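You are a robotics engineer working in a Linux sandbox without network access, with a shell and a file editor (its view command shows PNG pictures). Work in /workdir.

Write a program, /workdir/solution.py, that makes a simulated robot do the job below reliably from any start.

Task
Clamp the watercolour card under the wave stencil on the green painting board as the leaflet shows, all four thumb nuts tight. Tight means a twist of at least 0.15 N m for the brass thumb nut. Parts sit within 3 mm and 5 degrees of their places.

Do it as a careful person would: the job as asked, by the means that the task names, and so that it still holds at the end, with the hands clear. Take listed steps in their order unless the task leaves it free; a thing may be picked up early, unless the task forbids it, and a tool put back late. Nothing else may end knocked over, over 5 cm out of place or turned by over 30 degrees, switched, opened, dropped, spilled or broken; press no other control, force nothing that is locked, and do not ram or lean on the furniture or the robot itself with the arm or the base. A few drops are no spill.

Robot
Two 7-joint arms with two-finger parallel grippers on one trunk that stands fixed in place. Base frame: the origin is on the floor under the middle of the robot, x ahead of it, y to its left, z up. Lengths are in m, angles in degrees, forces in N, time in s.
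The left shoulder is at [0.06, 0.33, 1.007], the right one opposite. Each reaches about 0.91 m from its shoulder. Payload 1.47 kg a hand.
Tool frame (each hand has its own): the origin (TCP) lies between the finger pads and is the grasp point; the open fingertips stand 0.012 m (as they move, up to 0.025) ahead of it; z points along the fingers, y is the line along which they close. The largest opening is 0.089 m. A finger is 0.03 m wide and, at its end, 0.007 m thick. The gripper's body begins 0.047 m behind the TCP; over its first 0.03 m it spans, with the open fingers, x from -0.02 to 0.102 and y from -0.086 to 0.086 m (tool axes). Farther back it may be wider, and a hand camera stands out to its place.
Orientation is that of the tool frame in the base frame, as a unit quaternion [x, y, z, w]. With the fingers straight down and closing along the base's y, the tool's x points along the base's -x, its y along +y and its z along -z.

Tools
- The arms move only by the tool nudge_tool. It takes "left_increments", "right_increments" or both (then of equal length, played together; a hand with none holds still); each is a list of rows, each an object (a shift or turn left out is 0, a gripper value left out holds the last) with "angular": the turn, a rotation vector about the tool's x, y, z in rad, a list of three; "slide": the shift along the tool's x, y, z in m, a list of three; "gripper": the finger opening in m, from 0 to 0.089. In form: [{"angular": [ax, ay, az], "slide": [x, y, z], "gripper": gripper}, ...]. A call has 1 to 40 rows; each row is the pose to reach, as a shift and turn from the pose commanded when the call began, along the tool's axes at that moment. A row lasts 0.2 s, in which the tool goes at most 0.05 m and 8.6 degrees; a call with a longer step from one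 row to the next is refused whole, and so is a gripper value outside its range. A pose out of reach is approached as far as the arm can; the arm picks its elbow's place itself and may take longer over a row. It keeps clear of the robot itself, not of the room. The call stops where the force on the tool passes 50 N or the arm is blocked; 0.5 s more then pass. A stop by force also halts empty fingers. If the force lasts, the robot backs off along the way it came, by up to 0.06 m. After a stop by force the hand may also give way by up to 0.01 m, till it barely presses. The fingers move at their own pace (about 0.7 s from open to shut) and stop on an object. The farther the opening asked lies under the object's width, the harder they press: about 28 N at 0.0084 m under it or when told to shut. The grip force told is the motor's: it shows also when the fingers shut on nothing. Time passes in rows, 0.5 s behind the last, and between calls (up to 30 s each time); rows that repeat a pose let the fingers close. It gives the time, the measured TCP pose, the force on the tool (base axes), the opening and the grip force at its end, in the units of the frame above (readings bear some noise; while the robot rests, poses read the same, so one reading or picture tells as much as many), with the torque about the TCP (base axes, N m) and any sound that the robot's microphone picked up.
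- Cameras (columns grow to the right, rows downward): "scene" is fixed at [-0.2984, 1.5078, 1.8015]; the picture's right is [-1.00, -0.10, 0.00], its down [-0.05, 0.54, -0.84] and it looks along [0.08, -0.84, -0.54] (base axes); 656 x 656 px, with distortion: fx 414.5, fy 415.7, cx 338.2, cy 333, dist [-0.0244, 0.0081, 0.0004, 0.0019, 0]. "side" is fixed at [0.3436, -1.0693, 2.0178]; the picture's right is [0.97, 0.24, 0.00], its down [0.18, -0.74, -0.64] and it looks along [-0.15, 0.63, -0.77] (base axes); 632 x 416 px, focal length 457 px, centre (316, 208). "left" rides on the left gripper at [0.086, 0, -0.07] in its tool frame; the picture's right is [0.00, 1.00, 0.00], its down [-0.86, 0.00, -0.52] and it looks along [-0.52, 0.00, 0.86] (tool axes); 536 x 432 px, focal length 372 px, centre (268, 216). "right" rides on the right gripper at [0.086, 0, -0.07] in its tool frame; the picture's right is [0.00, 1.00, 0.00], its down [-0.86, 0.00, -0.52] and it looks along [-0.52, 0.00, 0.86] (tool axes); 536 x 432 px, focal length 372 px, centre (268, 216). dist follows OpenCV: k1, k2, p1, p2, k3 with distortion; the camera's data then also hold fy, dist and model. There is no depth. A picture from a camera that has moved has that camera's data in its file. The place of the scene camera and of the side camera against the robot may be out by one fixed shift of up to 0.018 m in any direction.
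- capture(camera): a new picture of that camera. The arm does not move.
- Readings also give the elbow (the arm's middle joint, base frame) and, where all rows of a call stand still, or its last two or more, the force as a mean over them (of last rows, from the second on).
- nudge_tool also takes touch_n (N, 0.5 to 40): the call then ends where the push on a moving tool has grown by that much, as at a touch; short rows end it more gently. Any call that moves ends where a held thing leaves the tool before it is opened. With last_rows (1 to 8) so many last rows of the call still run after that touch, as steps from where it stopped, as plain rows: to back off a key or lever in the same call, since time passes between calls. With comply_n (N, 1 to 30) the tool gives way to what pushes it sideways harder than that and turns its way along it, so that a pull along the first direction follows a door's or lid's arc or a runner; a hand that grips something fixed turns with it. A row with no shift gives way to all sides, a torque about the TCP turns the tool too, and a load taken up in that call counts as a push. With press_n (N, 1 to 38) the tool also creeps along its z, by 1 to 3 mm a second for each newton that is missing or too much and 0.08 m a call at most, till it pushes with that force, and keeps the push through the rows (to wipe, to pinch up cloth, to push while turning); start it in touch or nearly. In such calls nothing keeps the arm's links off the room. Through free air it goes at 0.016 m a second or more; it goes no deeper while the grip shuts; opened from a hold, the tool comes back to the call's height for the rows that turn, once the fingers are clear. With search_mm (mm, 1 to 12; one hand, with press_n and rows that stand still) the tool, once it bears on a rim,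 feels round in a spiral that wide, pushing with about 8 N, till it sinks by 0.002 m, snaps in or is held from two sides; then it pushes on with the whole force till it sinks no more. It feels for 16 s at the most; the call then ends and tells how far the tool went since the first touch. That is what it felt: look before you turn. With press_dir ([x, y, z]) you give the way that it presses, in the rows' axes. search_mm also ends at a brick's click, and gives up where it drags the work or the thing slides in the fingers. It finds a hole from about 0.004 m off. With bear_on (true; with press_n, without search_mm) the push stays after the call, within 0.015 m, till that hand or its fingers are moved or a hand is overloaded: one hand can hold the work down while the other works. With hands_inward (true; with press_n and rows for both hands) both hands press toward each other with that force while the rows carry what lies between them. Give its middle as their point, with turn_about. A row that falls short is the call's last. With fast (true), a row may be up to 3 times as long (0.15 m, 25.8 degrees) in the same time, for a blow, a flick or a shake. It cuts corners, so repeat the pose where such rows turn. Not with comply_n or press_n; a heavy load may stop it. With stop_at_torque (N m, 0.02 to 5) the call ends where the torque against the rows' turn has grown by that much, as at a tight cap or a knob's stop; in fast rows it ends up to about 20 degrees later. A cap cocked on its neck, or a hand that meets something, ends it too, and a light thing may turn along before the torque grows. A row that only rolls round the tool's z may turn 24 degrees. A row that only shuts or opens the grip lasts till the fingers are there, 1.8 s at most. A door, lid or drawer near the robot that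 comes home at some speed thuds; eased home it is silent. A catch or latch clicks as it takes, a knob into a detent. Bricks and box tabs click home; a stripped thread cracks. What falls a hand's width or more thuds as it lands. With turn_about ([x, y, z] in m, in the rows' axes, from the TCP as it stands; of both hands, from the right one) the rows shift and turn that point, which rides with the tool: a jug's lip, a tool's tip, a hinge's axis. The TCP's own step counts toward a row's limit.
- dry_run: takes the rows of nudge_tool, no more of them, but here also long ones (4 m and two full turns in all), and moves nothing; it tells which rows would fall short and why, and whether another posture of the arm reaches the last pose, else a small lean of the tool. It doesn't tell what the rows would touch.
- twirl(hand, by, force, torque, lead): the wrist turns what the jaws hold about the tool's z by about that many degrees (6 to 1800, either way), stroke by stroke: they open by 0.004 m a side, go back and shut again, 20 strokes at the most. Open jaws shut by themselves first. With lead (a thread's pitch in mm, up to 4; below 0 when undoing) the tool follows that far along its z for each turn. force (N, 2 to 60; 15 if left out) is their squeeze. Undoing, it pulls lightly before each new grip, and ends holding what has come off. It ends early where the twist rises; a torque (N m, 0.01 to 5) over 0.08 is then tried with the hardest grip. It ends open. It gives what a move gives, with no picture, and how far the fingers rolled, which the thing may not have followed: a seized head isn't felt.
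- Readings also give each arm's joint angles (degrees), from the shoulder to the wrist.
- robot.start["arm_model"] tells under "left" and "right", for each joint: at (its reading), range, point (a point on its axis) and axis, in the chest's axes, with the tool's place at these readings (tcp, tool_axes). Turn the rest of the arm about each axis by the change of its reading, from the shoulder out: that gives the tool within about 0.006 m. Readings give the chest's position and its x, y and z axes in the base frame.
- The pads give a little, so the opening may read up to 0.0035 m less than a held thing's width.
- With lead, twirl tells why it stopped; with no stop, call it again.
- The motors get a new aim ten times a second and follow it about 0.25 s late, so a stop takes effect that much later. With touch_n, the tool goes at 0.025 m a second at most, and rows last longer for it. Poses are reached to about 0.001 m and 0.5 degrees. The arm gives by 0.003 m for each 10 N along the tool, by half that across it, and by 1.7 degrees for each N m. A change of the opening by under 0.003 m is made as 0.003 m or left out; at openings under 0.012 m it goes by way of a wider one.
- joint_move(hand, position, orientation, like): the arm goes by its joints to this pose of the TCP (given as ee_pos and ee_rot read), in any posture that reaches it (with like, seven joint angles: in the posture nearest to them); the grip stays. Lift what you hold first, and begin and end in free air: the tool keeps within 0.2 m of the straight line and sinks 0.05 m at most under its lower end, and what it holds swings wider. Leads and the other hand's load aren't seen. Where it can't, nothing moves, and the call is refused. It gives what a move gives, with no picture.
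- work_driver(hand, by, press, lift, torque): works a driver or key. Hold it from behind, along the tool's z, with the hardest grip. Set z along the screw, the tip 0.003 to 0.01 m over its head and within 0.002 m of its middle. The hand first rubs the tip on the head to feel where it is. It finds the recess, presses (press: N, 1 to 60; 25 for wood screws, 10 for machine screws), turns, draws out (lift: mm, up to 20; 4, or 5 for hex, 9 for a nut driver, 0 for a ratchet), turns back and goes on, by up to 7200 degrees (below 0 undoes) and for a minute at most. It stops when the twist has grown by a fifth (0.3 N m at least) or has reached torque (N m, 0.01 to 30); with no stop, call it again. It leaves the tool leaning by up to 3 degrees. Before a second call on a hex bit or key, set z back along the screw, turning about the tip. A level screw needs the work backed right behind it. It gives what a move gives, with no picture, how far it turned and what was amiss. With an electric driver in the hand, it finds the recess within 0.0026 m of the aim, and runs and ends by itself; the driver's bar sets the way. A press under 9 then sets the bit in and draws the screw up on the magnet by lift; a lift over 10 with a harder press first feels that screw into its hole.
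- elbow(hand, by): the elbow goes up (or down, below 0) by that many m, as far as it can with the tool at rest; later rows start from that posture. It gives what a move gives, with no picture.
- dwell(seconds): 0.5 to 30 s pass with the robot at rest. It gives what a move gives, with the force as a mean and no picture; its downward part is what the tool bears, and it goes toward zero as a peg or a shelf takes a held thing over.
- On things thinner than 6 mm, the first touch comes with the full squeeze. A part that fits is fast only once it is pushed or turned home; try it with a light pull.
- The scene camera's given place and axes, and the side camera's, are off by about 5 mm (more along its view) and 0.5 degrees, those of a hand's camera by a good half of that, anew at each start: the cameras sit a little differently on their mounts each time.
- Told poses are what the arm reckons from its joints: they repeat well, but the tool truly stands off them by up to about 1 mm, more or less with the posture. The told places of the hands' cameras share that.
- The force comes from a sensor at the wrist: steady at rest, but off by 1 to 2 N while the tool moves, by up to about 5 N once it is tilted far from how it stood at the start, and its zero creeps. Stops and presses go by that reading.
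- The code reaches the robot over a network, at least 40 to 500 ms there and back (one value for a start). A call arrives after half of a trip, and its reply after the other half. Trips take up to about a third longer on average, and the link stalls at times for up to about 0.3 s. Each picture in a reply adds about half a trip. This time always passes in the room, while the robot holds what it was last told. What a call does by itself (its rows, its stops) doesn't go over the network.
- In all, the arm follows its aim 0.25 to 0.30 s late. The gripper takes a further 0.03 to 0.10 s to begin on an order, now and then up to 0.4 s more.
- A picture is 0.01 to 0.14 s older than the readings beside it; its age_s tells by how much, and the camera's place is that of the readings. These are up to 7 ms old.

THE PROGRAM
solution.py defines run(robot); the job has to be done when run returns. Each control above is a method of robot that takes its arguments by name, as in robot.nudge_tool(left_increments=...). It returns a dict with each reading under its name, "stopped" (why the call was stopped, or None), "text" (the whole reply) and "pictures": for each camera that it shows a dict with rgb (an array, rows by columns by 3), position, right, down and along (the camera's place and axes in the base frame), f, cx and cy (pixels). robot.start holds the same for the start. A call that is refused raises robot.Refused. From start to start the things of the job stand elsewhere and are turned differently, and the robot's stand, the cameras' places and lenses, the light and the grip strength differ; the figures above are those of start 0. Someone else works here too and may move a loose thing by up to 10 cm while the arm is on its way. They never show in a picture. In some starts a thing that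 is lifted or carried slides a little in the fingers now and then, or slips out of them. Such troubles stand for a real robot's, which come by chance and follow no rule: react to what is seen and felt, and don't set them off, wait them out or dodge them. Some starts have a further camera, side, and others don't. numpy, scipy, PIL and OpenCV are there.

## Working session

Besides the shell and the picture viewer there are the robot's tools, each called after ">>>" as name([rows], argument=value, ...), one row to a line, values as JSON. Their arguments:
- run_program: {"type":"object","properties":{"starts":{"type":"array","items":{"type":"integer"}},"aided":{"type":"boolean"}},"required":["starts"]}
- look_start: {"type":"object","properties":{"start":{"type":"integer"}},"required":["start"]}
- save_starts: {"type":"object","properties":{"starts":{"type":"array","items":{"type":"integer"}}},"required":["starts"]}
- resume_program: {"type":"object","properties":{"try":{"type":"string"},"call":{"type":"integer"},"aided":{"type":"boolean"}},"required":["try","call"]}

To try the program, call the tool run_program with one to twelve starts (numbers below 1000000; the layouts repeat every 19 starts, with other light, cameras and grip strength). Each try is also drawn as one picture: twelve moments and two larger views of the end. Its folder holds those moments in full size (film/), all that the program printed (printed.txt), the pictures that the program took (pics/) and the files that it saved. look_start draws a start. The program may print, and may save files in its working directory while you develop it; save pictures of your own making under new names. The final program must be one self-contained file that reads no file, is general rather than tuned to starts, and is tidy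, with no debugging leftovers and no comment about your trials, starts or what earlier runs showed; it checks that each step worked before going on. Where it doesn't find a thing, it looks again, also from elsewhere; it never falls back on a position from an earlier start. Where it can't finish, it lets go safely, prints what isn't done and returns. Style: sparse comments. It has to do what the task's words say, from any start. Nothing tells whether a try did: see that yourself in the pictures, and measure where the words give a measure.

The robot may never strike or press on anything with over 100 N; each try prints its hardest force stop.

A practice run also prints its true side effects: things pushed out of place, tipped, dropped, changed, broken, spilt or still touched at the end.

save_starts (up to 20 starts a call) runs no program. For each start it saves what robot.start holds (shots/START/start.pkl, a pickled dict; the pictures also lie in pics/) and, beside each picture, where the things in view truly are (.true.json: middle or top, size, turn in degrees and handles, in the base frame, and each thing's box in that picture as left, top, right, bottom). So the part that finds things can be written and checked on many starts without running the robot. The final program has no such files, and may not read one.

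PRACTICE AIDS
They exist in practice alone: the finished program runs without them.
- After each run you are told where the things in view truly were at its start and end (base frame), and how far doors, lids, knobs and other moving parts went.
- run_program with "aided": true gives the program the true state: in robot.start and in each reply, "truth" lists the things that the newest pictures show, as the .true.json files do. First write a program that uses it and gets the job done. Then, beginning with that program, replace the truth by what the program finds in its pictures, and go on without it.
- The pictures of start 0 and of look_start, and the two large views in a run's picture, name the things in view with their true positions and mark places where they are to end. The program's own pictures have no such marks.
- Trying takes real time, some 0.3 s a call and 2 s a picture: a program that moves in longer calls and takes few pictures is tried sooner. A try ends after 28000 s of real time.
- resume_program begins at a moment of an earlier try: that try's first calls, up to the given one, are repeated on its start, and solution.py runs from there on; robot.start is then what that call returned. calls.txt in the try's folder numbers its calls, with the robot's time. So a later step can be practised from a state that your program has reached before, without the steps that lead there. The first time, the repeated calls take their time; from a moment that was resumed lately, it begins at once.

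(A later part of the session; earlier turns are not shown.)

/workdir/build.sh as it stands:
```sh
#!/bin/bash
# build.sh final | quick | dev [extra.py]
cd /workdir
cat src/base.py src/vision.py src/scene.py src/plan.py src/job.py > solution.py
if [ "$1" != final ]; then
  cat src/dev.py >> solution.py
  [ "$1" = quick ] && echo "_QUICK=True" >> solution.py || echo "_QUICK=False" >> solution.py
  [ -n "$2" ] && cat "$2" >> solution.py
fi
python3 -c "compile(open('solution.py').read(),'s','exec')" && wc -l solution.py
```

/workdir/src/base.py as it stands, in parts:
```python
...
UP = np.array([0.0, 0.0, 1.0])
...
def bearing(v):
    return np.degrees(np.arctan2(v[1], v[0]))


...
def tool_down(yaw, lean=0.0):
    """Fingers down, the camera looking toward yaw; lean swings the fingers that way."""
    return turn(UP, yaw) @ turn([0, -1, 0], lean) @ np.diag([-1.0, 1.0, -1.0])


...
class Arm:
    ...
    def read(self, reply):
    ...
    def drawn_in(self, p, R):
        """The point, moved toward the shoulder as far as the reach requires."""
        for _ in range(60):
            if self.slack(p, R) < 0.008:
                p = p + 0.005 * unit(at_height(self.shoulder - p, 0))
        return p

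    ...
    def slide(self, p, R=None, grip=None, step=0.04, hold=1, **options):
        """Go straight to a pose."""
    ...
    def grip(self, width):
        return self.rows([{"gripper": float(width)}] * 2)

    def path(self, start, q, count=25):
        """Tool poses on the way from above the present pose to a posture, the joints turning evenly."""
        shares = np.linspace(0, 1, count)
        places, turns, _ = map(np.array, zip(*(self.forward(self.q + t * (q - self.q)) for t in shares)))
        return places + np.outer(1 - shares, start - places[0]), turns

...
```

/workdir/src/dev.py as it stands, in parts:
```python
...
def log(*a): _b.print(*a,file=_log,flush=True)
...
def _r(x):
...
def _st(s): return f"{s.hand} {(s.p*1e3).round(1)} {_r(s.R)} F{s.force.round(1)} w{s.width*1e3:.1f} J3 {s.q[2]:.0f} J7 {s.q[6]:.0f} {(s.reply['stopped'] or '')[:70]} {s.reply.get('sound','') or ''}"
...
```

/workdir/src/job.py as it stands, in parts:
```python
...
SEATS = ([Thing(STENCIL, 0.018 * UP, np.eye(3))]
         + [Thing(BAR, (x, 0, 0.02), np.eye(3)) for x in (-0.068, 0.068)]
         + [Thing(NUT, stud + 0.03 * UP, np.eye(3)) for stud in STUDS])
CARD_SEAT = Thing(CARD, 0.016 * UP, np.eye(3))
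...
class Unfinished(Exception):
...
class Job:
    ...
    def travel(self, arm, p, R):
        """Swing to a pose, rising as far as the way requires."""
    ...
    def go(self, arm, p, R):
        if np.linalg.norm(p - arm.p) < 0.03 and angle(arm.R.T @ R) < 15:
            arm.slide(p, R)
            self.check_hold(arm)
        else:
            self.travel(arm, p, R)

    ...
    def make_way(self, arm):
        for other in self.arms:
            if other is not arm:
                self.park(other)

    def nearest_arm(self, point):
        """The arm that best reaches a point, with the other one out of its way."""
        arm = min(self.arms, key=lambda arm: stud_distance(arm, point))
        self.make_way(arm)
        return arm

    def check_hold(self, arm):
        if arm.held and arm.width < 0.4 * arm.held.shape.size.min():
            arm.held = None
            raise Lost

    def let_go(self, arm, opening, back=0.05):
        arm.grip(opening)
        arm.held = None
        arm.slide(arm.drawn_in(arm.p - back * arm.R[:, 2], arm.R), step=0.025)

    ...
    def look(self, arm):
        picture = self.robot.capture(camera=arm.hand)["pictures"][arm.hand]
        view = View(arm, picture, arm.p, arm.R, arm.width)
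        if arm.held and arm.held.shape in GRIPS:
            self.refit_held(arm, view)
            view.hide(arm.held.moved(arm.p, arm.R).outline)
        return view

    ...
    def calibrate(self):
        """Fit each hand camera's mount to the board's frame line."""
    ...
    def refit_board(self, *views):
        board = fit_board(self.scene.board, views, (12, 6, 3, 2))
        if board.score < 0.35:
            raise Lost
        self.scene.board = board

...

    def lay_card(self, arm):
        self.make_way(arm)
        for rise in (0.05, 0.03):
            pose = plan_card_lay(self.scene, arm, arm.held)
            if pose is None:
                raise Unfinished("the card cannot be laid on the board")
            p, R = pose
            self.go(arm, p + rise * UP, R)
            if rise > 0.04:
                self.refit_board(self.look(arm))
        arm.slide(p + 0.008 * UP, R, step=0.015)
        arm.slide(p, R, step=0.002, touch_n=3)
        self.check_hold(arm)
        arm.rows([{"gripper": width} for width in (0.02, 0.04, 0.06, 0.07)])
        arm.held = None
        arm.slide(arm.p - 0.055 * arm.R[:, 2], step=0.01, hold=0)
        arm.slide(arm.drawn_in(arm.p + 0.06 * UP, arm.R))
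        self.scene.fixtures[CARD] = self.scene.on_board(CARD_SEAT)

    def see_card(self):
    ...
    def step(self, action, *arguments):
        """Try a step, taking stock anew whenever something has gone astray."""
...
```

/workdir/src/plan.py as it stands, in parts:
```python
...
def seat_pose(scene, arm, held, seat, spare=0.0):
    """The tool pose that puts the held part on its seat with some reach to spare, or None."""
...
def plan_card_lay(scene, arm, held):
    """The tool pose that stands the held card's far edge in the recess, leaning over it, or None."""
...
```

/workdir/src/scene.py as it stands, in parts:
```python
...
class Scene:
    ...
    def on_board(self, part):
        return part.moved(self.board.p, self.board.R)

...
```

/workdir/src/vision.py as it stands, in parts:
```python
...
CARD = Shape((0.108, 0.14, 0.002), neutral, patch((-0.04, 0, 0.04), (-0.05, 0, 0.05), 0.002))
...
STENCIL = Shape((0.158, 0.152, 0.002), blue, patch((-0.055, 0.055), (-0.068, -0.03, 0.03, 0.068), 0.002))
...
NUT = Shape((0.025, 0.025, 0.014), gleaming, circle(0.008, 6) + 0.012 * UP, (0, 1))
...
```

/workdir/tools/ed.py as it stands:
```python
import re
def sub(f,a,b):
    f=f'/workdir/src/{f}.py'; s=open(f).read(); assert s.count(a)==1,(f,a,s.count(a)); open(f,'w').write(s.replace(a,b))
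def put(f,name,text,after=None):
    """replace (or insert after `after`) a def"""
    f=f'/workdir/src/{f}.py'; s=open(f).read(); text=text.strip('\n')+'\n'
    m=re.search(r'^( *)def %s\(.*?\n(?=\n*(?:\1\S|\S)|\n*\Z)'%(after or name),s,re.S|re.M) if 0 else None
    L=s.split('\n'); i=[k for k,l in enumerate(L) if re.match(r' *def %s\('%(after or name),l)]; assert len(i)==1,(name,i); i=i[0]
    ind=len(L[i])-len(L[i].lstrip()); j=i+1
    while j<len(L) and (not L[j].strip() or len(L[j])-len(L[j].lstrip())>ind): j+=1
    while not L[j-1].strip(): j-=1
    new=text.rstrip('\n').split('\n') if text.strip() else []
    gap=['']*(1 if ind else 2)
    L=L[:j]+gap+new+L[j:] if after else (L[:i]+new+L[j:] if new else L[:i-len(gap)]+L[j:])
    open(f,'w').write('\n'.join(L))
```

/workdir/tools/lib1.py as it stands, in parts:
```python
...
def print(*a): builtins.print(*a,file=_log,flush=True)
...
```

>>> run_program(starts=[76,77,78,79,80,81,82,83,84,86,87], aided=true)

```text
start 76: the program ran to its end; ended at 169 s after 86 calls; force stops 0; side effects: none; picture: runs/024_start76/film.png
truly, at the start (base frame, m): green painting board middle [0.647, 0.035, 0.759], turned -91.0 degrees; stiff watercolour card middle [0.689, 0.255, 0.806], turned 173.0 degrees; wave stencil middle [0.568, 0.27, 0.767], turned -97.0 degrees; clamp bar middle [0.535, -0.102, 0.745], turned -79.0 degrees; clamp bar middle [0.591, -0.182, 0.753], turned -96.0 degrees; brass thumb nut middle [0.595, -0.322, 0.755], turned -127.0 degrees; brass thumb nut middle [0.502, -0.26, 0.751], turned 144.0 degrees; brass thumb nut middle [0.65, -0.331, 0.755], turned 99.0 degrees; brass thumb nut middle [0.709, -0.264, 0.751], turned -112.0 degrees; stencil rest middle [0.596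, 0.267, 0.754], turned -97.0 degrees; clamp board middle [0.608, -0.25, 0.744], turned -101.0 degrees
truly, at the end (base frame, m): green painting board middle [0.647, 0.035, 0.759], turned -91.0 degrees; stiff watercolour card middle [0.686, 0.255, 0.806], turned 173.0 degrees; wave stencil middle [0.567, 0.27, 0.767], turned -97.0 degrees; clamp bar middle [0.535, -0.102, 0.745], turned -79.0 degrees; clamp bar middle [0.591, -0.182, 0.753], turned -96.0 degrees; brass thumb nut middle [0.595, -0.322, 0.755], turned -127.0 degrees; brass thumb nut middle [0.502, -0.26, 0.751], turned 144.0 degrees; brass thumb nut middle [0.65, -0.331, 0.755], turned 99.0 degrees; brass thumb nut middle [0.709, -0.264, 0.751], turned -112.0 degrees; large red pan middle [0.697, -0.492, 0.748], turned -94.0 degrees; large green pan middle [0.697, -0.552, 0.748], turned -84.0 degrees
Stopped: . Not fitted: the card, the stencil, a clamp bar, a clamp bar, a thumb nut, a thumb nut, a thumb nut, a thumb nut.

start 77: the program ran to its end; ended at 349 s after 164 calls; force stops 0; side effects: none; picture: runs/024_start77/film.png
truly, at the start (base frame, m): green painting board middle [0.62, -0.065, 0.759], turned 9.0 degrees; stiff watercolour card middle [0.711, 0.171, 0.806], turned -178.0 degrees; wave stencil middle [0.589, 0.167, 0.767], turned -88.0 degrees; clamp bar middle [0.561, -0.259, 0.753], turned -85.0 degrees; clamp bar middle [0.621, -0.304, 0.753], turned -88.0 degrees; brass thumb nut middle [0.486, -0.312, 0.747], turned 2.0 degrees; brass thumb nut middle [0.522, -0.374, 0.751], turned 157.0 degrees; brass thumb nut middle [0.577, -0.376, 0.755], turned 140.0 degrees; brass thumb nut middle [0.774, -0.376, 0.747], turned -58.0 degrees; stencil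 rest middle [0.617, 0.168, 0.754], turned -88.0 degrees; clamp board middle [0.622, -0.318, 0.744], turned -88.0 degrees
truly, at the end (base frame, m): green painting board middle [0.62, -0.065, 0.759], turned 9.0 degrees; stiff watercolour card middle [0.62, -0.065, 0.757], turned 9.0 degrees; wave stencil middle [0.589, 0.167, 0.767], turned -88.0 degrees; clamp bar middle [0.561, -0.259, 0.753], turned -85.0 degrees; clamp bar middle [0.621, -0.304, 0.753], turned -88.0 degrees; brass thumb nut middle [0.486, -0.312, 0.747], turned 2.0 degrees; brass thumb nut middle [0.522, -0.374, 0.751], turned 157.0 degrees; brass thumb nut middle [0.577, -0.376, 0.755], turned 140.0 degrees; brass thumb nut middle [0.774, -0.376, 0.747], turned -58.0 degrees; clamp board middle [0.622, -0.318, 0.744], turned -88.0 degrees; large blue pan middle [0.697, -0.532, 0.748], turned -88.0 degrees
u0.80 [0.62, -0.065, 0.757] 9.0 0 [0.756, 0.758]

start 78: the program ran to its end; ended at 310 s after 133 calls; force stops 0; side effects: none; picture: runs/024_start78/film.png
truly, at the start (base frame, m): green painting board middle [0.544, -0.026, 0.759], turned -52.0 degrees; stiff watercolour card middle [0.694, 0.225, 0.806], turned -180.0 degrees; wave stencil middle [0.572, 0.225, 0.767], turned -90.0 degrees; clamp bar middle [0.6, -0.199, 0.753], turned -90.0 degrees; clamp bar middle [0.634, -0.245, 0.753], turned 81.0 degrees; brass thumb nut middle [0.668, -0.38, 0.747], turned -89.0 degrees; brass thumb nut middle [0.509, -0.279, 0.755], turned -146.0 degrees; brass thumb nut middle [0.511, -0.364, 0.749], turned -72.0 degrees; brass thumb nut middle [0.827, -0.263, 0.747], turned -34.0 degrees; stencil rest middle [0.6, 0.225, 0.754], turned -90.0 degrees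; clamp board middle [0.6, -0.265, 0.744], turned -90.0 degrees; painting board leaflet middle [0.878, 0.104, 0.873], turned -86.0 degrees
truly, at the end (base frame, m): green painting board middle [0.544, -0.026, 0.759], turned -52.0 degrees; stiff watercolour card middle [0.783, 0.183, 0.781], turned -176.0 degrees; wave stencil middle [0.571, 0.225, 0.767], turned -90.0 degrees; clamp bar middle [0.6, -0.199, 0.753], turned -90.0 degrees; clamp bar middle [0.634, -0.245, 0.753], turned 81.0 degrees; brass thumb nut middle [0.668, -0.38, 0.747], turned -89.0 degrees; brass thumb nut middle [0.509, -0.279, 0.755], turned -146.0 degrees; brass thumb nut middle [0.511, -0.364, 0.749], turned -72.0 degrees; brass thumb nut middle [0.827, -0.263, 0.747], turned -34.0 degrees; large blue pan middle [0.697, -0.482, 0.748], turned -88.0 degrees; large red pan middle [0.697, -0.542, 0.748], turned -94.0 degrees
Stopped: the card lies where it cannot be taken up. Not fitted: the card, the stencil, a clamp bar, a clamp bar, a thumb nut, a thumb nut, a thumb nut, a thumb nut.

start 79: the program ran to its end; ended at 394 s after 196 calls; force stops 0; side effects: none; picture: runs/024_start79/film.png
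truly, at the start (base frame, m): green painting board middle [0.674, 0.096, 0.759], turned -10.0 degrees; stiff watercolour card middle [0.744, 0.325, 0.806], turned -180.0 degrees; wave stencil middle [0.622, 0.325, 0.767], turned -90.0 degrees; clamp bar middle [0.679, -0.125, 0.753], turned -102.0 degrees; clamp bar middle [0.668, -0.176, 0.753], turned -102.0 degrees; brass thumb nut middle [0.712, -0.272, 0.755], turned -59.0 degrees; brass thumb nut middle [0.534, -0.268, 0.747], turned 12.0 degrees; brass thumb nut middle [0.564, -0.166, 0.749], turned 147.0 degrees; brass thumb nut middle [0.73, -0.056, 0.747], turned 74.0 degrees; clamp board middle [0.665, -0.189, 0.744], turned -102.0 degrees; stencil rest middle [0.65, 0.325, 0.754], turned -90.0 degrees; large blue pan middle [0.747, -0.382, 0.748], turned -88.0 degrees; large red pan middle [0.747, -0.442, 0.748], turned -94.0 degrees; large pink pan middle [0.82, -0.382, 0.748], turned -84.0 degrees; large green pan middle [0.747, -0.502, 0.748], turned -84.0 degrees; large black pan middle [0.82, -0.442, 0.748], turned -87.0 degrees
truly, at the end (base frame, m): green painting board middle [0.674, 0.096, 0.759], turned -10.0 degrees; stiff watercolour card middle [0.674, 0.095, 0.757], turned -10.0 degrees; wave stencil middle [0.622, 0.325, 0.767], turned -90.0 degrees; clamp bar middle [0.679, -0.125, 0.753], turned -102.0 degrees; clamp bar middle [0.668, -0.176, 0.753], turned -102.0 degrees; brass thumb nut middle [0.712, -0.272, 0.755], turned -59.0 degrees; brass thumb nut middle [0.534, -0.268, 0.747], turned 12.0 degrees; brass thumb nut middle [0.564, -0.166, 0.749], turned 147.0 degrees; brass thumb nut middle [0.73, -0.056, 0.747], turned 74.0 degrees
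u0.76 [0.674, 0.095, 0.757] -10.0 0 [0.756, 0.759]

start 80: the program ran to its end; ended at 1576 s after 693 calls; force stops 0; side effects: none; picture: runs/024_start80/film.png
truly, at the start (base frame, m): green painting board middle [0.572, 0.101, 0.759], turned 94.0 degrees; stiff watercolour card middle [0.694, 0.325, 0.806], turned -180.0 degrees; wave stencil middle [0.572, 0.325, 0.767], turned -90.0 degrees; clamp bar middle [0.554, -0.12, 0.753], turned -86.0 degrees; clamp bar middle [0.557, -0.172, 0.753], turned -86.0 degrees; brass thumb nut middle [0.612, -0.046, 0.747], turned -86.0 degrees; brass thumb nut middle [0.627, -0.27, 0.755], turned 9.0 degrees; brass thumb nut middle [0.563, -0.05, 0.747], turned -47.0 degrees; brass thumb nut middle [0.721, -0.264, 0.747], turned 45.0 degrees; clamp board middle [0.558, -0.186, 0.744], turned -86.0 degrees; stencil rest middle [0.6, 0.325, 0.754], turned -90.0 degrees; large blue pan middle [0.697, -0.382, 0.748], turned -88.0 degrees
truly, at the end (base frame, m): green painting board middle [0.572, 0.101, 0.759], turned 94.0 degrees; stiff watercolour card middle [0.572, 0.101, 0.759], turned 59.0 degrees; wave stencil middle [0.572, 0.325, 0.767], turned -90.0 degrees; clamp bar middle [0.554, -0.12, 0.753], turned -86.0 degrees; clamp bar middle [0.557, -0.172, 0.753], turned -86.0 degrees; brass thumb nut middle [0.612, -0.046, 0.747], turned -86.0 degrees; brass thumb nut middle [0.627, -0.27, 0.755], turned 9.0 degrees; brass thumb nut middle [0.563, -0.05, 0.747], turned -47.0 degrees; brass thumb nut middle [0.721, -0.264, 0.747], turned 45.0 degrees; stencil rest middle [0.6, 0.325, 0.754], turned -90.0 degrees; large green pan middle [0.697, -0.502, 0.748], turned -84.0 degrees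; large red pan middle [0.697, -0.442, 0.748], turned -94.0 degrees
Stopped: a part could not be found or fitted. Not fitted: the card, the stencil, a clamp bar, a clamp bar, a thumb nut, a thumb nut, a thumb nut, a thumb nut.

start 81: the program ran to its end; ended at 519 s after 240 calls; force stops 0; side effects: none; picture: runs/024_start81/film.png
truly, at the start (base frame, m): green painting board middle [0.703, -0.055, 0.759], turned -98.0 degrees; stiff watercolour card middle [0.763, 0.167, 0.806], turned 177.0 degrees; wave stencil middle [0.641, 0.173, 0.767], turned -93.0 degrees; clamp bar middle [0.607, -0.21, 0.75], turned 71.0 degrees; clamp bar middle [0.536, -0.339, 0.745], turned -174.0 degrees; brass thumb nut middle [0.588, -0.43, 0.747], turned -87.0 degrees; brass thumb nut middle [0.635, -0.292, 0.755], turned -11.0 degrees; brass thumb nut middle [0.654, -0.431, 0.747], turned 50.0 degrees; brass thumb nut middle [0.741, -0.247, 0.755], turned 44.0 degrees; clamp board middle [0.65, -0.315, 0.744], turned -90.0 degrees; stencil rest middle [0.669, 0.172, 0.754], turned -93.0 degrees; large blue pan middle [0.747, -0.532, 0.748], turned -88.0 degrees; large red pan middle [0.747, -0.592, 0.748], turned -94.0 degrees
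truly, at the end (base frame, m): green painting board middle [0.703, -0.055, 0.759], turned -98.0 degrees; stiff watercolour card middle [0.703, -0.055, 0.757], turned -98.0 degrees; wave stencil middle [0.642, 0.172, 0.767], turned -92.0 degrees; clamp bar middle [0.607, -0.21, 0.75], turned 71.0 degrees; clamp bar middle [0.536, -0.339, 0.745], turned -174.0 degrees; brass thumb nut middle [0.588, -0.43, 0.747], turned -87.0 degrees; brass thumb nut middle [0.635, -0.292, 0.755], turned -11.0 degrees; brass thumb nut middle [0.654, -0.431, 0.747], turned 50.0 degrees; brass thumb nut middle [0.741, -0.247, 0.755], turned 44.0 degrees
u0.58 [0.703, -0.055, 0.757] -98.0 180 [0.756, 0.758]

start 82: the program ran to its end; ended at 368 s after 176 calls; force stops 0; side effects: none; picture: runs/024_start82/film.png
truly, at the start (base frame, m): green painting board middle [0.591, 0.041, 0.759], turned -91.0 degrees; stiff watercolour card middle [0.674, 0.262, 0.806], turned 173.0 degrees; wave stencil middle [0.553, 0.277, 0.767], turned -97.0 degrees; clamp bar middle [0.497, -0.117, 0.749], turned -77.0 degrees; clamp bar middle [0.6, -0.201, 0.753], turned -90.0 degrees; brass thumb nut middle [0.485, -0.23, 0.747], turned -138.0 degrees; brass thumb nut middle [0.639, -0.102, 0.747], turned -124.0 degrees; brass thumb nut middle [0.644, -0.253, 0.755], turned -22.0 degrees; brass thumb nut middle [0.763, -0.169, 0.747], turned -62.0 degrees; stencil rest middle [0.581, 0.273, 0.754], turned -97.0 degrees; clamp board middle [0.6, -0.215, 0.744], turned -90.0 degrees
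truly, at the end (base frame, m): green painting board middle [0.591, 0.041, 0.759], turned -91.0 degrees; stiff watercolour card middle [0.59, 0.041, 0.757], turned 89.0 degrees; wave stencil middle [0.555, 0.277, 0.767], turned -97.0 degrees; clamp bar middle [0.497, -0.117, 0.749], turned -77.0 degrees; clamp bar middle [0.6, -0.201, 0.753], turned -90.0 degrees; brass thumb nut middle [0.485, -0.23, 0.747], turned -138.0 degrees; brass thumb nut middle [0.639, -0.102, 0.747], turned -124.0 degrees; brass thumb nut middle [0.644, -0.253, 0.755], turned -22.0 degrees; brass thumb nut middle [0.763, -0.169, 0.747], turned -62.0 degrees; large red pan middle [0.697, -0.492, 0.748], turned -94.0 degrees; large green pan middle [0.697, -0.552, 0.748], turned -84.0 degrees
u0.33 [0.59, 0.041, 0.757] 89.0 180 [0.756, 0.758]

start 83: the program ran to its end; ended at 465 s after 210 calls; force stops 0; side effects: none; picture: runs/024_start83/film.png
truly, at the start (base frame, m): green painting board middle [0.684, -0.023, 0.759], turned 152.0 degrees; stiff watercolour card middle [0.794, 0.225, 0.806], turned -180.0 degrees; wave stencil middle [0.672, 0.225, 0.767], turned -90.0 degrees; clamp bar middle [0.757, -0.327, 0.753], turned 2.0 degrees; clamp bar middle [0.582, -0.367, 0.745], turned -180.0 degrees; brass thumb nut middle [0.657, -0.379, 0.751], turned -63.0 degrees; brass thumb nut middle [0.709, -0.293, 0.755], turned 163.0 degrees; brass thumb nut middle [0.586, -0.255, 0.747], turned -125.0 degrees; brass thumb nut middle [0.807, -0.207, 0.749], turned -24.0 degrees; clamp board middle [0.705, -0.281, 0.744], turned -88.0 degrees
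truly, at the end (base frame, m): green painting board middle [0.684, -0.023, 0.759], turned 152.0 degrees; stiff watercolour card middle [0.684, -0.024, 0.757], turned 152.0 degrees; wave stencil middle [0.646, 0.225, 0.767], turned -89.0 degrees; clamp bar middle [0.757, -0.327, 0.753], turned 2.0 degrees; clamp bar middle [0.582, -0.367, 0.745], turned -180.0 degrees; brass thumb nut middle [0.657, -0.379, 0.751], turned -63.0 degrees; brass thumb nut middle [0.709, -0.293, 0.755], turned 163.0 degrees; brass thumb nut middle [0.586, -0.255, 0.747], turned -125.0 degrees; brass thumb nut middle [0.807, -0.207, 0.749], turned -24.0 degrees
u0.81 [0.684, -0.024, 0.757] 152.0 0 [0.756, 0.758]

start 84: the program ran to its end; ended at 298 s after 155 calls; force stops 0; side effects: none; picture: runs/024_start84/film.png
truly, at the start (base frame, m): green painting board middle [0.512, 0.056, 0.759], turned 177.0 degrees; stiff watercolour card middle [0.694, 0.275, 0.806], turned -180.0 degrees; wave stencil middle [0.572, 0.275, 0.767], turned -90.0 degrees; clamp bar middle [0.6, -0.149, 0.753], turned -90.0 degrees; clamp bar middle [0.666, -0.248, 0.753], turned 180.0 degrees; brass thumb nut middle [0.483, -0.16, 0.747], turned -97.0 degrees; brass thumb nut middle [0.602, -0.314, 0.749], turned -15.0 degrees; brass thumb nut middle [0.505, -0.333, 0.747], turned 179.0 degrees; brass thumb nut middle [0.781, -0.236, 0.747], turned 2.0 degrees; stencil rest middle [0.6, 0.275, 0.754], turned -90.0 degrees; clamp board middle [0.6, -0.215, 0.744], turned -90.0 degrees
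truly, at the end (base frame, m): green painting board middle [0.512, 0.056, 0.759], turned 177.0 degrees; stiff watercolour card middle [0.512, 0.056, 0.757], turned -3.0 degrees; wave stencil middle [0.571, 0.275, 0.767], turned -90.0 degrees; clamp bar middle [0.6, -0.149, 0.753], turned -90.0 degrees; clamp bar middle [0.666, -0.248, 0.753], turned 180.0 degrees; brass thumb nut middle [0.483, -0.16, 0.747], turned -97.0 degrees; brass thumb nut middle [0.602, -0.314, 0.749], turned -15.0 degrees; brass thumb nut middle [0.505, -0.333, 0.747], turned 179.0 degrees; brass thumb nut middle [0.781, -0.236, 0.747], turned 2.0 degrees; large red pan middle [0.697, -0.492, 0.748], turned -94.0 degrees; large green pan middle [0.697, -0.552, 0.748], turned -84.0 degrees
u0.76 [0.512, 0.056, 0.757] -3.0 180 [0.756, 0.758]

start 86: the program ran to its end; ended at 347 s after 168 calls; force stops 0; side effects: none; picture: runs/024_start86/film.png
truly, at the start (base frame, m): green painting board middle [0.611, 0.028, 0.759], turned 123.0 degrees; stiff watercolour card middle [0.686, 0.274, 0.806], turned 180.0 degrees; wave stencil middle [0.564, 0.275, 0.767], turned -90.0 degrees; clamp bar middle [0.587, -0.146, 0.753], turned -90.0 degrees; clamp bar middle [0.514, -0.195, 0.753], turned -88.0 degrees; brass thumb nut middle [0.499, -0.293, 0.755], turned 156.0 degrees; brass thumb nut middle [0.637, -0.197, 0.755], turned 63.0 degrees; brass thumb nut middle [0.666, -0.34, 0.747], turned 106.0 degrees; brass thumb nut middle [0.846, -0.253, 0.747], turned 17.0 degrees; stencil rest middle [0.592, 0.274, 0.754], turned -90.0 degrees; clamp board middle [0.587, -0.212, 0.744], turned -90.0 degrees
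truly, at the end (base frame, m): green painting board middle [0.611, 0.028, 0.759], turned 123.0 degrees; stiff watercolour card middle [0.611, 0.028, 0.757], turned -57.0 degrees; wave stencil middle [0.566, 0.275, 0.767], turned -90.0 degrees; clamp bar middle [0.587, -0.146, 0.753], turned -90.0 degrees; clamp bar middle [0.514, -0.195, 0.753], turned -88.0 degrees; brass thumb nut middle [0.499, -0.293, 0.755], turned 156.0 degrees; brass thumb nut middle [0.637, -0.197, 0.755], turned 63.0 degrees; brass thumb nut middle [0.666, -0.34, 0.747], turned 106.0 degrees; brass thumb nut middle [0.846, -0.253, 0.747], turned 17.0 degrees; large red pan middle [0.697, -0.492, 0.748], turned -94.0 degrees; large green pan middle [0.697, -0.552, 0.748], turned -84.0 degrees
u0.74 [0.611, 0.028, 0.757] -57.0 0 [0.756, 0.758]

start 87: the program ran to its end; ended at 432 s after 186 calls; force stops 0; side effects: none; picture: runs/024_start87/film.png
truly, at the start (base frame, m): green painting board middle [0.647, 0.122, 0.759], turned 90.0 degrees; stiff watercolour card middle [0.687, 0.366, 0.806], turned -172.0 degrees; wave stencil middle [0.566, 0.349, 0.767], turned -82.0 degrees; clamp bar middle [0.481, -0.119, 0.745], turned 174.0 degrees; clamp bar middle [0.631, -0.09, 0.753], turned -63.0 degrees; brass thumb nut middle [0.563, -0.229, 0.747], turned -25.0 degrees; brass thumb nut middle [0.658, -0.234, 0.747], turned 99.0 degrees; brass thumb nut middle [0.566, -0.171, 0.755], turned 118.0 degrees; brass thumb nut middle [0.746, -0.059, 0.747], turned -21.0 degrees; clamp board middle [0.609, -0.117, 0.744], turned -90.0 degrees; stencil rest middle [0.594, 0.353, 0.754], turned -82.0 degrees; large blue pan middle [0.697, -0.332, 0.748], turned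 -88.0 degrees; large red pan middle [0.697, -0.392, 0.748], turned -94.0 degrees
truly, at the end (base frame, m): green painting board middle [0.647, 0.122, 0.759], turned 90.0 degrees; stiff watercolour card middle [0.647, 0.122, 0.757], turned -90.0 degrees; wave stencil middle [0.566, 0.349, 0.767], turned -82.0 degrees; clamp bar middle [0.481, -0.119, 0.745], turned 174.0 degrees; clamp bar middle [0.631, -0.09, 0.753], turned -63.0 degrees; brass thumb nut middle [0.563, -0.229, 0.747], turned -25.0 degrees; brass thumb nut middle [0.658, -0.234, 0.747], turned 99.0 degrees; brass thumb nut middle [0.566, -0.171, 0.755], turned 118.0 degrees; brass thumb nut middle [0.746, -0.059, 0.747], turned -21.0 degrees; stencil rest middle [0.593, 0.353, 0.754], turned -82.0 degrees; large green pan middle [0.697, -0.452, 0.748], turned -84.0 degrees
u0.55 [0.647, 0.122, 0.757] -90.0 0 [0.756, 0.759]
```

```bash
cd /workdir; export SKIP='truth\|= follow.*\]$\|raise_elbow\|= plan_grasp\|^  *card\|refit_board\|^  *<\|take_stock\|touch_n\] [^T]*$'; tools/lg 024_start76 120 999 130 | tail -4; for n in 78 79 81 87; do echo == $n; tools/lg 024_start$n 0 999 135 | sed -n '/DROPPED/,$p' | grep -v "> lay_card\|^end\|finish\|> scoop_card"; done; echo == 80; tools/lg 024_start80 0 480 135 | sed -n '/DROPPED/,$p'
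```

```text
164#84 = rows [] left [687.4 256.6 911. ] R(y83 t1) F[ 0. 0.1 -0.1] w0.0 J3 10 J7 -87 r4 the held thing left the tool; the comman 
164#84 ! take_card Lost line 1087
164#84 > finish ()
end 168.8 cpu 30.8673
== 78
DROPPED u 0.51 left [726. 151.1 907.5] R(y75 t35) F[ 0.7 -0.2 -0.5] w12.0 J3 -8 J7 -68 call 86
207#86 > take_card ()
207#86 ! take_card Lost line 1290
207#86 > survey ()
298#130 = see_card <CARD [784.1 182.3 780.6] y4.5 t48.9 s0.79>
298#130 = plan_scoop None
== 79
DROPPED u 0.76 left [717.5 45.6 909.2] R(y-137 t46) F[-0.4 -0.1 -0.1] w12.1 J3 10 J7 20 call 91
191#91 > take_card ()
191#91 ! take_card Lost line 1290
191#91 > survey ()
279#140 = see_card <CARD [770.3 -8.3 760.3] y164.8 t20.6 s0.86>
279#140 = plan_scoop (G(left [720.9 5.1 798.8] R(y75 t54) o0.036 c-2.4) <CARD [-0. 1. 64.6] y-74.8 t90.0 s0.86>)
305#150 = rows [touch_n] left [720.4 5.7 798.5] R(y75 t55) F[-0.9 -0.2 0.1] w36.0 J3 14 J7 37 
319#158 = rows [touch_n] left [628.9 95.7 825.1] R(y80 t55) F[-0.6 -0.5 1.4] w1.9 J3 16 J7 57 
346#172 = see_card <CARD [675.3 87.4 757.5] y170.9 t1.0 s0.89>
346#172 > centre_card (<CARD [675.3 87.4 757.5] y170.9 t1.0 s0.89>)
361#179 = rows [touch_n] left [675.7 87.5 783. ] R(y-142 t0) F[-0.6 -0.1 0.8] w0.0 J3 -17 J7 52 r12 TOUCH
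368#180 = rows [press_n] left [675.9 95.2 782. ] R(y-142 t0) F[-0.3 -0.6 2.8] w0.0 J3 -17 J7 50 
386#192 = see_card <CARD [675.7 95. 756.1] y169.9 t0.5 s0.85>
== 81
DROPPED u 0.58 left [712.4 29.9 909.9] R(y140 t30) F[-0.4 -0.2 0. ] w11.9 J3 22 J7 -28 call 83
183#83 > take_card ()
183#83 ! take_card Lost line 1290
183#83 > survey ()
267#130 = see_card <CARD [750.9 37.6 773.2] y33.1 t12.6 s0.87>
267#130 = plan_scoop (G(right [799.5 -13.3 800. ] R(y178 t54) o0.036 c1.0) <CARD [-55.2 1. 57. ] y-0.0 t90.0 s0.87>)
292#139 = rows [touch_n] right [797.7 -14.4 799.3] R(y177 t53) F[-0.2 -0.1 -0.6] w35.6 J3 12 J7 -21 
314#148 = rows [touch_n] right [648.7 -35.5 841.2] R(y-69 t62) F[-0.3 1.9 1.2] w2.5 J3 18 J7 107 
346#162 = see_card <CARD [714.8 -64.2 758.3] y76.9 t1.4 s0.87>
346#162 > centre_card (<CARD [714.8 -64.2 758.3] y76.9 t1.4 s0.87>)
366#169 = rows [touch_n] right [715.1 -63.6 782.6] R(y-98 t0) F[0. 0.3 1.6] w0.0 J3 0 J7 -60 
373#170 = rows [press_n] right [704.2 -55.3 781.8] R(y-93 t1) F[ 0.1 -1.5 3.4] w0.0 J3 1 J7 -63 
390#180 = see_card <CARD [706.3 -57.9 757.5] y79.5 t1.0 s0.86>
390#180 > centre_card (<CARD [706.3 -57.9 757.5] y79.5 t1.0 s0.86>)
406#187 = rows [touch_n] right [706.3 -58.1 781.9] R(y-97 t0) F[-0.4 0.2 0.5] w0.0 J3 3 J7 -59 r13 TOUCH
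413#188 = rows [press_n] right [704.4 -55.9 781.5] R(y-95 t0) F[ 0.7 -0.6 2.6] w0.0 J3 4 J7 -60 
430#198 = see_card <CARD [704.7 -57. 757.4] y80.0 t0.9 s0.87>
430#198 > centre_card (<CARD [704.7 -57. 757.4] y80.0 t0.9 s0.87>)
446#205 = rows [touch_n] right [705.7 -57.4 781.5] R(y-97 t0) F[0.1 1.3 1.8] w0.0 J3 6 J7 -57 
452#206 = rows [press_n] right [704.2 -57. 781.6] R(y-96 t0) F[ 0.4 -1. 3.2] w0.0 J3 6 J7 -59 
470#217 = see_card <CARD [704.3 -56.8 757.2] y80.1 t1.0 s0.85>
470#217 > centre_card (<CARD [704.3 -56.8 757.2] y80.1 t1.0 s0.85>)
487#224 = rows [touch_n] right [704.8 -56.7 781.5] R(y-97 t0) F[-0.1 0.3 0.7] w0.0 J3 10 J7 -56 r14 TOUCH
493#225 = rows [press_n] right [703.6 -55.2 780.4] R(y-95 t0) F[-0.5 0.1 3.1] w0.0 J3 10 J7 -58 
511#236 = see_card <CARD [703.6 -55.1 756. ] y81.7 t0.2 s0.89>
== 87
DROPPED u 0.55 left [652.7 214.8 907.5] R(y146 t29) F[0. 0.1 0.8] w12.0 J3 21 J7 -43 call 88
206#88 > take_card ()
206#88 ! take_card Lost line 1290
206#88 > survey ()
305#135 = see_card <CARD [686.8 222.8 773.4] y47.2 t12.5 s0.80>
305#135 = plan_scoop (G(left [733.9 255.1 797.1] R(y172 t66) o0.036 c-1.2) <CARD [-46. -1. 43.9] y-0.0 t90.0 s0.80>)
327#141 = rows [touch_n] left [733.8 255.4 796.7] R(y172 t66) F[0.1 0.7 0.6] w35.7 J3 32 J7 -39 
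348#151 = rows [touch_n] left [659.8 165.6 827.5] R(y-151 t62) F[0.1 0.2 1.6] w2.1 J3 33 J7 -83 r5 TOUCH
376#164 = see_card <CARD [636.3 124.4 758.1] y90.2 t0.1 s0.87>
376#164 > centre_card (<CARD [636.3 124.4 758.1] y90.2 t0.1 s0.87>)
397#171 = rows [touch_n] left [635.8 124.1 783.9] R(y-140 t0) F[0.5 0.5 0.3] w0.0 J3 -3 J7 58 r11 TOUCH
404#172 = rows [press_n] left [647.3 120.6 782.2] R(y-140 t0) F[0.3 0.4 2.3] w0.0 J3 -3 J7 57 
423#182 = see_card <CARD [646.9 120.3 756.3] y89.6 t0.5 s0.88>
== 80
DROPPED u 0.56 left [616.4 175.8 892. ] R(y143 t31) F[ 0.5 0.3 -0.1] w12.0 J3 12 J7 -52 call 81
168#81 > take_card ()
168#81 ! take_card Lost line 1290
168#81 > survey ()
244#125 = see_card <CARD [578.7 116.1 758.3] y45.8 t0.2 s0.88>
244#125 > scoop_card (<CARD [578.7 116.1 758.3] y45.8 t0.2 s0.88>)
244#125 = plan_scoop None
244#125 > centre_card (<CARD [578.7 116.1 758.3] y45.8 t0.2 s0.88>)
263#132 = rows [touch_n] left [578.6 116.6 784.5] R(y-142 t0) F[-0.5 0. 0.2] w0.0 J3 -5 J7 58 r11 TOUCH
269#133 = rows [press_n] left [572.7 102.7 784.1] R(y-95 t0) F[-1.2 1.1 4.7] w0.0 J3 -14 J7 102 
286#145 = see_card <CARD [574. 108.4 758.5] y50.1 t0.2 s0.89>
286#145 > scoop_card (<CARD [574. 108.4 758.5] y50.1 t0.2 s0.89>)
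286#145 = plan_scoop None
286#145 > centre_card (<CARD [574. 108.4 758.5] y50.1 t0.2 s0.89>)
312#152 = rows [touch_n] left [574.4 108. 784.3] R(y-143 t0) F[-0.6 0.3 0.4] w0.0 J3 -12 J7 54 r12 TOUCH
318#153 = rows [press_n] left [573.3 102.1 784.4] R(y-100 t0) F[-0.1 0.8 3.3] w0.0 J3 -20 J7 94 
336#165 = see_card <CARD [573.6 104.5 758.3] y51.9 t0.1 s0.87>
336#165 > scoop_card (<CARD [573.6 104.5 758.3] y51.9 t0.1 s0.87>)
336#165 = plan_scoop None
336#165 > centre_card (<CARD [573.6 104.5 758.3] y51.9 t0.1 s0.87>)
357#171 = rows [touch_n] left [573.4 104.6 784.3] R(y-144 t0) F[-0.5 0.7 0.4] w0.0 J3 -18 J7 50 r12 TOUCH
363#172 = rows [press_n] left [573.5 102.6 784.3] R(y-102 t0) F[-0.4 0.5 2.9] w0.0 J3 -26 J7 88 
381#184 = see_card <CARD [572.6 104.3 758.4] y52.6 t0.1 s0.87>
381#184 > scoop_card (<CARD [572.6 104.3 758.4] y52.6 t0.1 s0.87>)
381#184 = plan_scoop None
381#184 > centre_card (<CARD [572.6 104.3 758.4] y52.6 t0.1 s0.87>)
403#190 = rows [touch_n] left [573. 104.1 784.4] R(y-144 t0) F[-0.3 0.7 0.5] w0.0 J3 -13 J7 53 r11 TOUCH
409#191 = rows [press_n] left [573. 102.2 784.2] R(y-103 t0) F[-1.7 0.7 3.3] w0.0 J3 -20 J7 91 
426#203 = see_card <CARD [573. 103.4 758.4] y53.0 t0.1 s0.88>
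426#203 > scoop_card (<CARD [573. 103.4 758.4] y53.0 t0.1 s0.88>)
426#203 = plan_scoop None
426#203 > centre_card (<CARD [573. 103.4 758.4] y53.0 t0.1 s0.88>)
450#209 = rows [touch_n] left [573.1 103.4 784.5] R(y-144 t0) F[-0.5 0.5 0.5] w0.0 J3 -19 J7 50 r12 TOUCH
457#210 = rows [press_n] left [573.2 102.1 784.2] R(y-103 t0) F[-0.9 0.8 3.2] w0.0 J3 -26 J7 87 
474#222 = see_card <CARD [573. 103.3 758.1] y53.7 t0.1 s0.87>
474#222 > scoop_card (<CARD [573. 103.3 758.1] y53.7 t0.1 s0.87>)
474#222 = plan_scoop None
474#222 > centre_card (<CARD [573. 103.3 758.1] y53.7 t0.1 s0.87>)
```

```bash
cd /workdir; export SKIP='= follow.*\]$\|raise_elbow\|= plan_grasp\|refit_board\|^  *<\|take_stock\|truth'; tools/lg 024_start76 120 999 170 | tail -12; tools/lg 023_start76 120 200 170 | head -16 | tail -9; tail -12 runs/024_start76/calls.txt | cut -c1-220
```

```text
 card 80 153.1 [0.689, 0.255, 0.806] 173.0 88 tcp [0.6871, 0.2568, 0.8918] 0.0395 0.1 dist 85.8
 card 81 159.1 [0.689, 0.255, 0.806] 173.0 88 tcp [0.687, 0.2571, 0.8401] 0.0395 0.0 dist 34.2
159#81 = rows [touch_n] left [687. 257.1 840.1] R(y83 t0) F[0. 0.1 0. ] w39.5 J3 10 J7 -86 
 card 82 160.5 [0.686, 0.255, 0.806] 146.0 90 tcp [0.687, 0.2566, 0.8405] 0.0021 23.8 dist 34.6
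 card 83 162.3 [0.686, 0.255, 0.811] 173.0 90 tcp [0.6873, 0.2571, 0.8653] 0.0021 24.1 dist 54.4
 card 84 163.8 [0.686, 0.255, 0.806] 173.0 90 tcp [0.6874, 0.2566, 0.911] 0.0 21.9 dist 105.0
164#84 = rows [] left [687.4 256.6 911. ] R(y83 t1) F[ 0. 0.1 -0.1] w0.0 J3 10 J7 -87 r4 the held thing left the tool; the comman 
164#84 ! take_card Lost line 1087
164#84 > finish ()
 card 85 167.8 [0.686, 0.255, 0.806] 173.0 90 tcp [0.3998, 0.4995, 1.0788] 0.0 22.5 dist 464.9
 card 86 168.8 [0.686, 0.255, 0.806] 173.0 90 tcp [0.4001, 0.5004, 1.0809] 0.0 22.8 dist 466.4
end 168.8 cpu 30.8673
 card 79 169.7 [0.689, 0.255, 0.806] 173.0 88 tcp [0.6882, 0.2569, 0.8398] 0.0395 0.0 dist 33.9
170#79 = rows [touch_n] left [688.2 256.9 839.8] R(y83 t0) F[0. 0.3 0.1] w39.5 J3 10 J7 -86 
 card 80 171.1 [0.687, 0.256, 0.806] 176.0 90 tcp [0.6884, 0.2569, 0.8397] 0.0021 23.5 dist 33.7
 card 81 172.7 [0.687, 0.255, 0.831] 179.0 89 tcp [0.6883, 0.257, 0.8646] 0.0021 24.4 dist 33.7
 card 82 174.0 [0.686, 0.255, 0.876] 179.0 89 tcp [0.6878, 0.2569, 0.91] 0.0021 24.4 dist 34.1
 card 83 181.2 [0.623, -0.013, 0.771] 69.0 165 tcp [0.647, 0.0709, 0.8923] 0.008 0.1 dist 149.4
 card 84 182.3 [0.623, -0.013, 0.771] 69.0 165 tcp [0.647, 0.071, 0.8922] 0.0119 0.0 dist 149.4
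 card 85 184.4 [0.623, -0.013, 0.771] 69.0 165 tcp [0.647, 0.071, 0.8922] 0.0119 0.0 dist 149.4
DROPPED u 0.82 left [647. 71. 892.2] R(y165 t41) F[-0.1 0.2 -0.1] w11.9 J3 15 J7 -29 call 85
75 143.9 s nudge_tool
76 149.0 s nudge_tool
77 150.4 s nudge_tool
78 151.4 s nudge_tool
79 151.4 s capture
80 153.1 s nudge_tool
81 159.1 s nudge_tool
82 160.5 s nudge_tool
83 162.3 s nudge_tool
84 163.8 s nudge_tool
85 167.8 s nudge_tool
86 168.8 s nudge_tool
```

```bash
cd /workdir; cat > solution.py <<'E'
def run(robot):
    def show(r):
        t={x['name'][:9]:(x['centre'],x['tilt']) for x in r.get('truth',[]) if 'card' in x['name'] or 'rest' in x['name']}
        print(r['time_s'],r['left_ee_pos'],r['left_contact_force'],r['left_moment'],r['left_gripper_width'],t)
    show(robot.start)
    for k in range(6):
        show(robot.nudge_tool(left_increments=[{'slide':[0,0,-0.004]}]))
E
```

```text
(no output)
```

>>> resume_program(try="024_start76", call=82, aided=true)

```text
start 76: the program ran to its end; ended at 165 s after 6 calls; force stops 0; side effects: mount card is still touched; picture: runs/025_start76/film.png
truly, at the start (base frame, m): green painting board middle [0.647, 0.035, 0.759], turned -91.0 degrees; stiff watercolour card middle [0.689, 0.255, 0.806], turned 173.0 degrees; wave stencil middle [0.568, 0.27, 0.767], turned -97.0 degrees; clamp bar middle [0.535, -0.102, 0.745], turned -79.0 degrees; clamp bar middle [0.591, -0.182, 0.753], turned -96.0 degrees; brass thumb nut middle [0.595, -0.322, 0.755], turned -127.0 degrees; brass thumb nut middle [0.502, -0.26, 0.751], turned 144.0 degrees; brass thumb nut middle [0.65, -0.331, 0.755], turned 99.0 degrees; brass thumb nut middle [0.709, -0.264, 0.751], turned -112.0 degrees; stencil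 rest middle [0.596, 0.267, 0.754], turned -97.0 degrees; clamp board middle [0.608, -0.25, 0.744], turned -101.0 degrees
truly, at the end (base frame, m): green painting board middle [0.647, 0.035, 0.759], turned -91.0 degrees; stiff watercolour card middle [0.685, 0.255, 0.823], turned 173.0 degrees; wave stencil middle [0.567, 0.27, 0.767], turned -97.0 degrees; clamp bar middle [0.535, -0.102, 0.745], turned -79.0 degrees; clamp bar middle [0.591, -0.182, 0.753], turned -96.0 degrees; brass thumb nut middle [0.595, -0.322, 0.755], turned -127.0 degrees; brass thumb nut middle [0.502, -0.26, 0.751], turned 144.0 degrees; brass thumb nut middle [0.65, -0.331, 0.755], turned 99.0 degrees; brass thumb nut middle [0.709, -0.264, 0.751], turned -112.0 degrees; stencil rest middle [0.594, 0.267, 0.754], turned -97.0 degrees; painting board leaflet middle [0.923, 0.082, 0.873], turned -97.0 degrees; large red pan middle [0.697, -0.492, 0.748], turned -94.0 degrees; large green pan middle [0.697, -0.552, 0.748], turned -84.0 degrees; teal t-shirt middle [1.008, 0.554, 0.77], its own corners (two of the hem, then the upper outer ends) [[1.043, 0.542, 0.741], [1.034, 0.484, 0.742], [1.053, 0.522, 0.763], [0.974, 0.554, 0.742]], the middle of its top edge [0.975, 0.49, 0.743], 21% lying open
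160.5 [0.6872, 0.2569, 0.8404] [1.2, 0.5, 0.1] [-0.01, -0.08, -0.02] 0.0021 {'stiff wat': ([0.686, 0.255, 0.806], 90), 'stencil r': ([0.595, 0.267, 0.754], 0)}
161.3 [0.6871, 0.2563, 0.8447] [0.0, 0.1, 0.0] [-0.01, 0.01, -0.01] 0.0028 {'stiff wat': ([0.686, 0.255, 0.806], 90), 'stencil r': ([0.595, 0.267, 0.754], 0)}
162.0 [0.6867, 0.2565, 0.8478] [-0.2, 0.0, -0.2] [-0.01, -0.01, -0.01] 0.0024 {'stiff wat': ([0.686, 0.255, 0.806], 90), 'stencil r': ([0.595, 0.267, 0.754], 0)}
162.8 [0.687, 0.2565, 0.8518] [-0.1, 0.1, -0.4] [-0.02, 0.0, -0.01] 0.0021 {'stiff wat': ([0.686, 0.255, 0.81], 90), 'stencil r': ([0.594, 0.267, 0.754], 0)}
163.6 [0.6872, 0.2567, 0.8561] [0.0, 0.0, -0.5] [0.0, 0.01, -0.01] 0.0021 {'stiff wat': ([0.686, 0.255, 0.814], 90), 'stencil r': ([0.594, 0.267, 0.754], 0)}
164.4 [0.6868, 0.2568, 0.8605] [0.0, 0.1, -0.5] [-0.02, 0.01, -0.01] 0.0021 {'stiff wat': ([0.686, 0.255, 0.819], 90), 'stencil r': ([0.594, 0.267, 0.754], 0)}
165.2 [0.6868, 0.2565, 0.8645] [0.2, 0.1, -0.2] [-0.02, 0.05, 0.0] 0.0021 {'stiff wat': ([0.685, 0.255, 0.823], 90), 'stencil r': ([0.594, 0.267, 0.754], 0)}
```

```bash
cd /workdir; python3 - <<'E'
import sys; sys.path.insert(0,'tools')
from ed import *
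put('job','lay_card','''
    def lay_card(self, arm):
        self.make_way(arm)
        for rise in (0.05, 0.035):
            pose = plan_card_lay(self.scene, arm, arm.held)
            if pose is None:
                raise Unfinished("the card cannot be laid on the board")
            p, R = pose
            self.go(arm, p + rise * UP, R)
            if rise > 0.04:
                self.refit_board(self.look(arm))
        arm.slide(p, R, step=0.002, touch_n=3)
        self.check_hold(arm)
        arm.rows([{"gripper": width} for width in (0.02, 0.04, 0.06, 0.07)])
        arm.held = None
        arm.slide(arm.p - 0.055 * arm.R[:, 2], step=0.01, hold=0)
        arm.slide(arm.drawn_in(arm.p + 0.06 * UP, arm.R))
        self.scene.fixtures[CARD] = self.scene.on_board(CARD_SEAT)
''')
E
cat > src/exp6.py <<'E'

def _EXP(j):
    j.calibrate()
    rng=np.random.default_rng(int(abs(j.scene.board.p[0])*1e7)%10000)
    j.step(j.fit_card)
    line_up=j.line_up; todo=[0]
    def dropping(arm,seat):
        if not todo[0] or not seat_pose(j.scene,arm,arm.held,seat): return line_up(arm,seat)
        todo[0]=0; u=rng.uniform(0,1); j.make_way(arm); follow=arm.follow
        def part(q):
            rows=[{"slide":(arm.R.T@(a-arm.p)).tolist(),"angular":Rotation.from_matrix(arm.R.T@b).as_rotvec().tolist()} for a,b in zip(*[x[1:] for x in arm.path(arm.p,q,25)])]
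            k=max(1,int(u*24)); rows=rows[:k+2]; rows[k-1]['gripper']=arm.width+0.005
            arm.rows(rows); raise Unfinished
        arm.follow=part
        try: line_up(arm,seat)
        except Unfinished: pass
        finally: arm.follow=follow
        r=j.robot.dwell(seconds=1.5); log('DROPPED',_r(seat),'u %.2f'%u,_st(arm),'call',_calls[0]); arm.held=None
        raise Lost
    j.line_up=dropping
    for seat in SEATS:
        todo[0]=rng.uniform()<(0.7 if seat.shape is NUT else 0.5)
        if seat.shape is not STENCIL: j.step(j.bring_board_into_reach)
        j.step(j.fit_part,seat)
    for seat in SEATS[3:]:
        g=j.scene.on_board(seat); arm=j.nearest_arm(g.p); R=tool_down(bearing(g.p-arm.shoulder)-25)
        arm.grip(0.04); j.travel(arm,g.p+0.07*UP,R); arm.slide(g.p+0.034*UP,R,step=0.004,touch_n=4)
        log('RETEST'); arm.read(j.robot.twirl(hand=arm.hand,by=360,torque=0.16)); j.let_go(arm,0.04,0.05)
E
./build.sh dev src/exp6.py
```

```text
1721 solution.py
```

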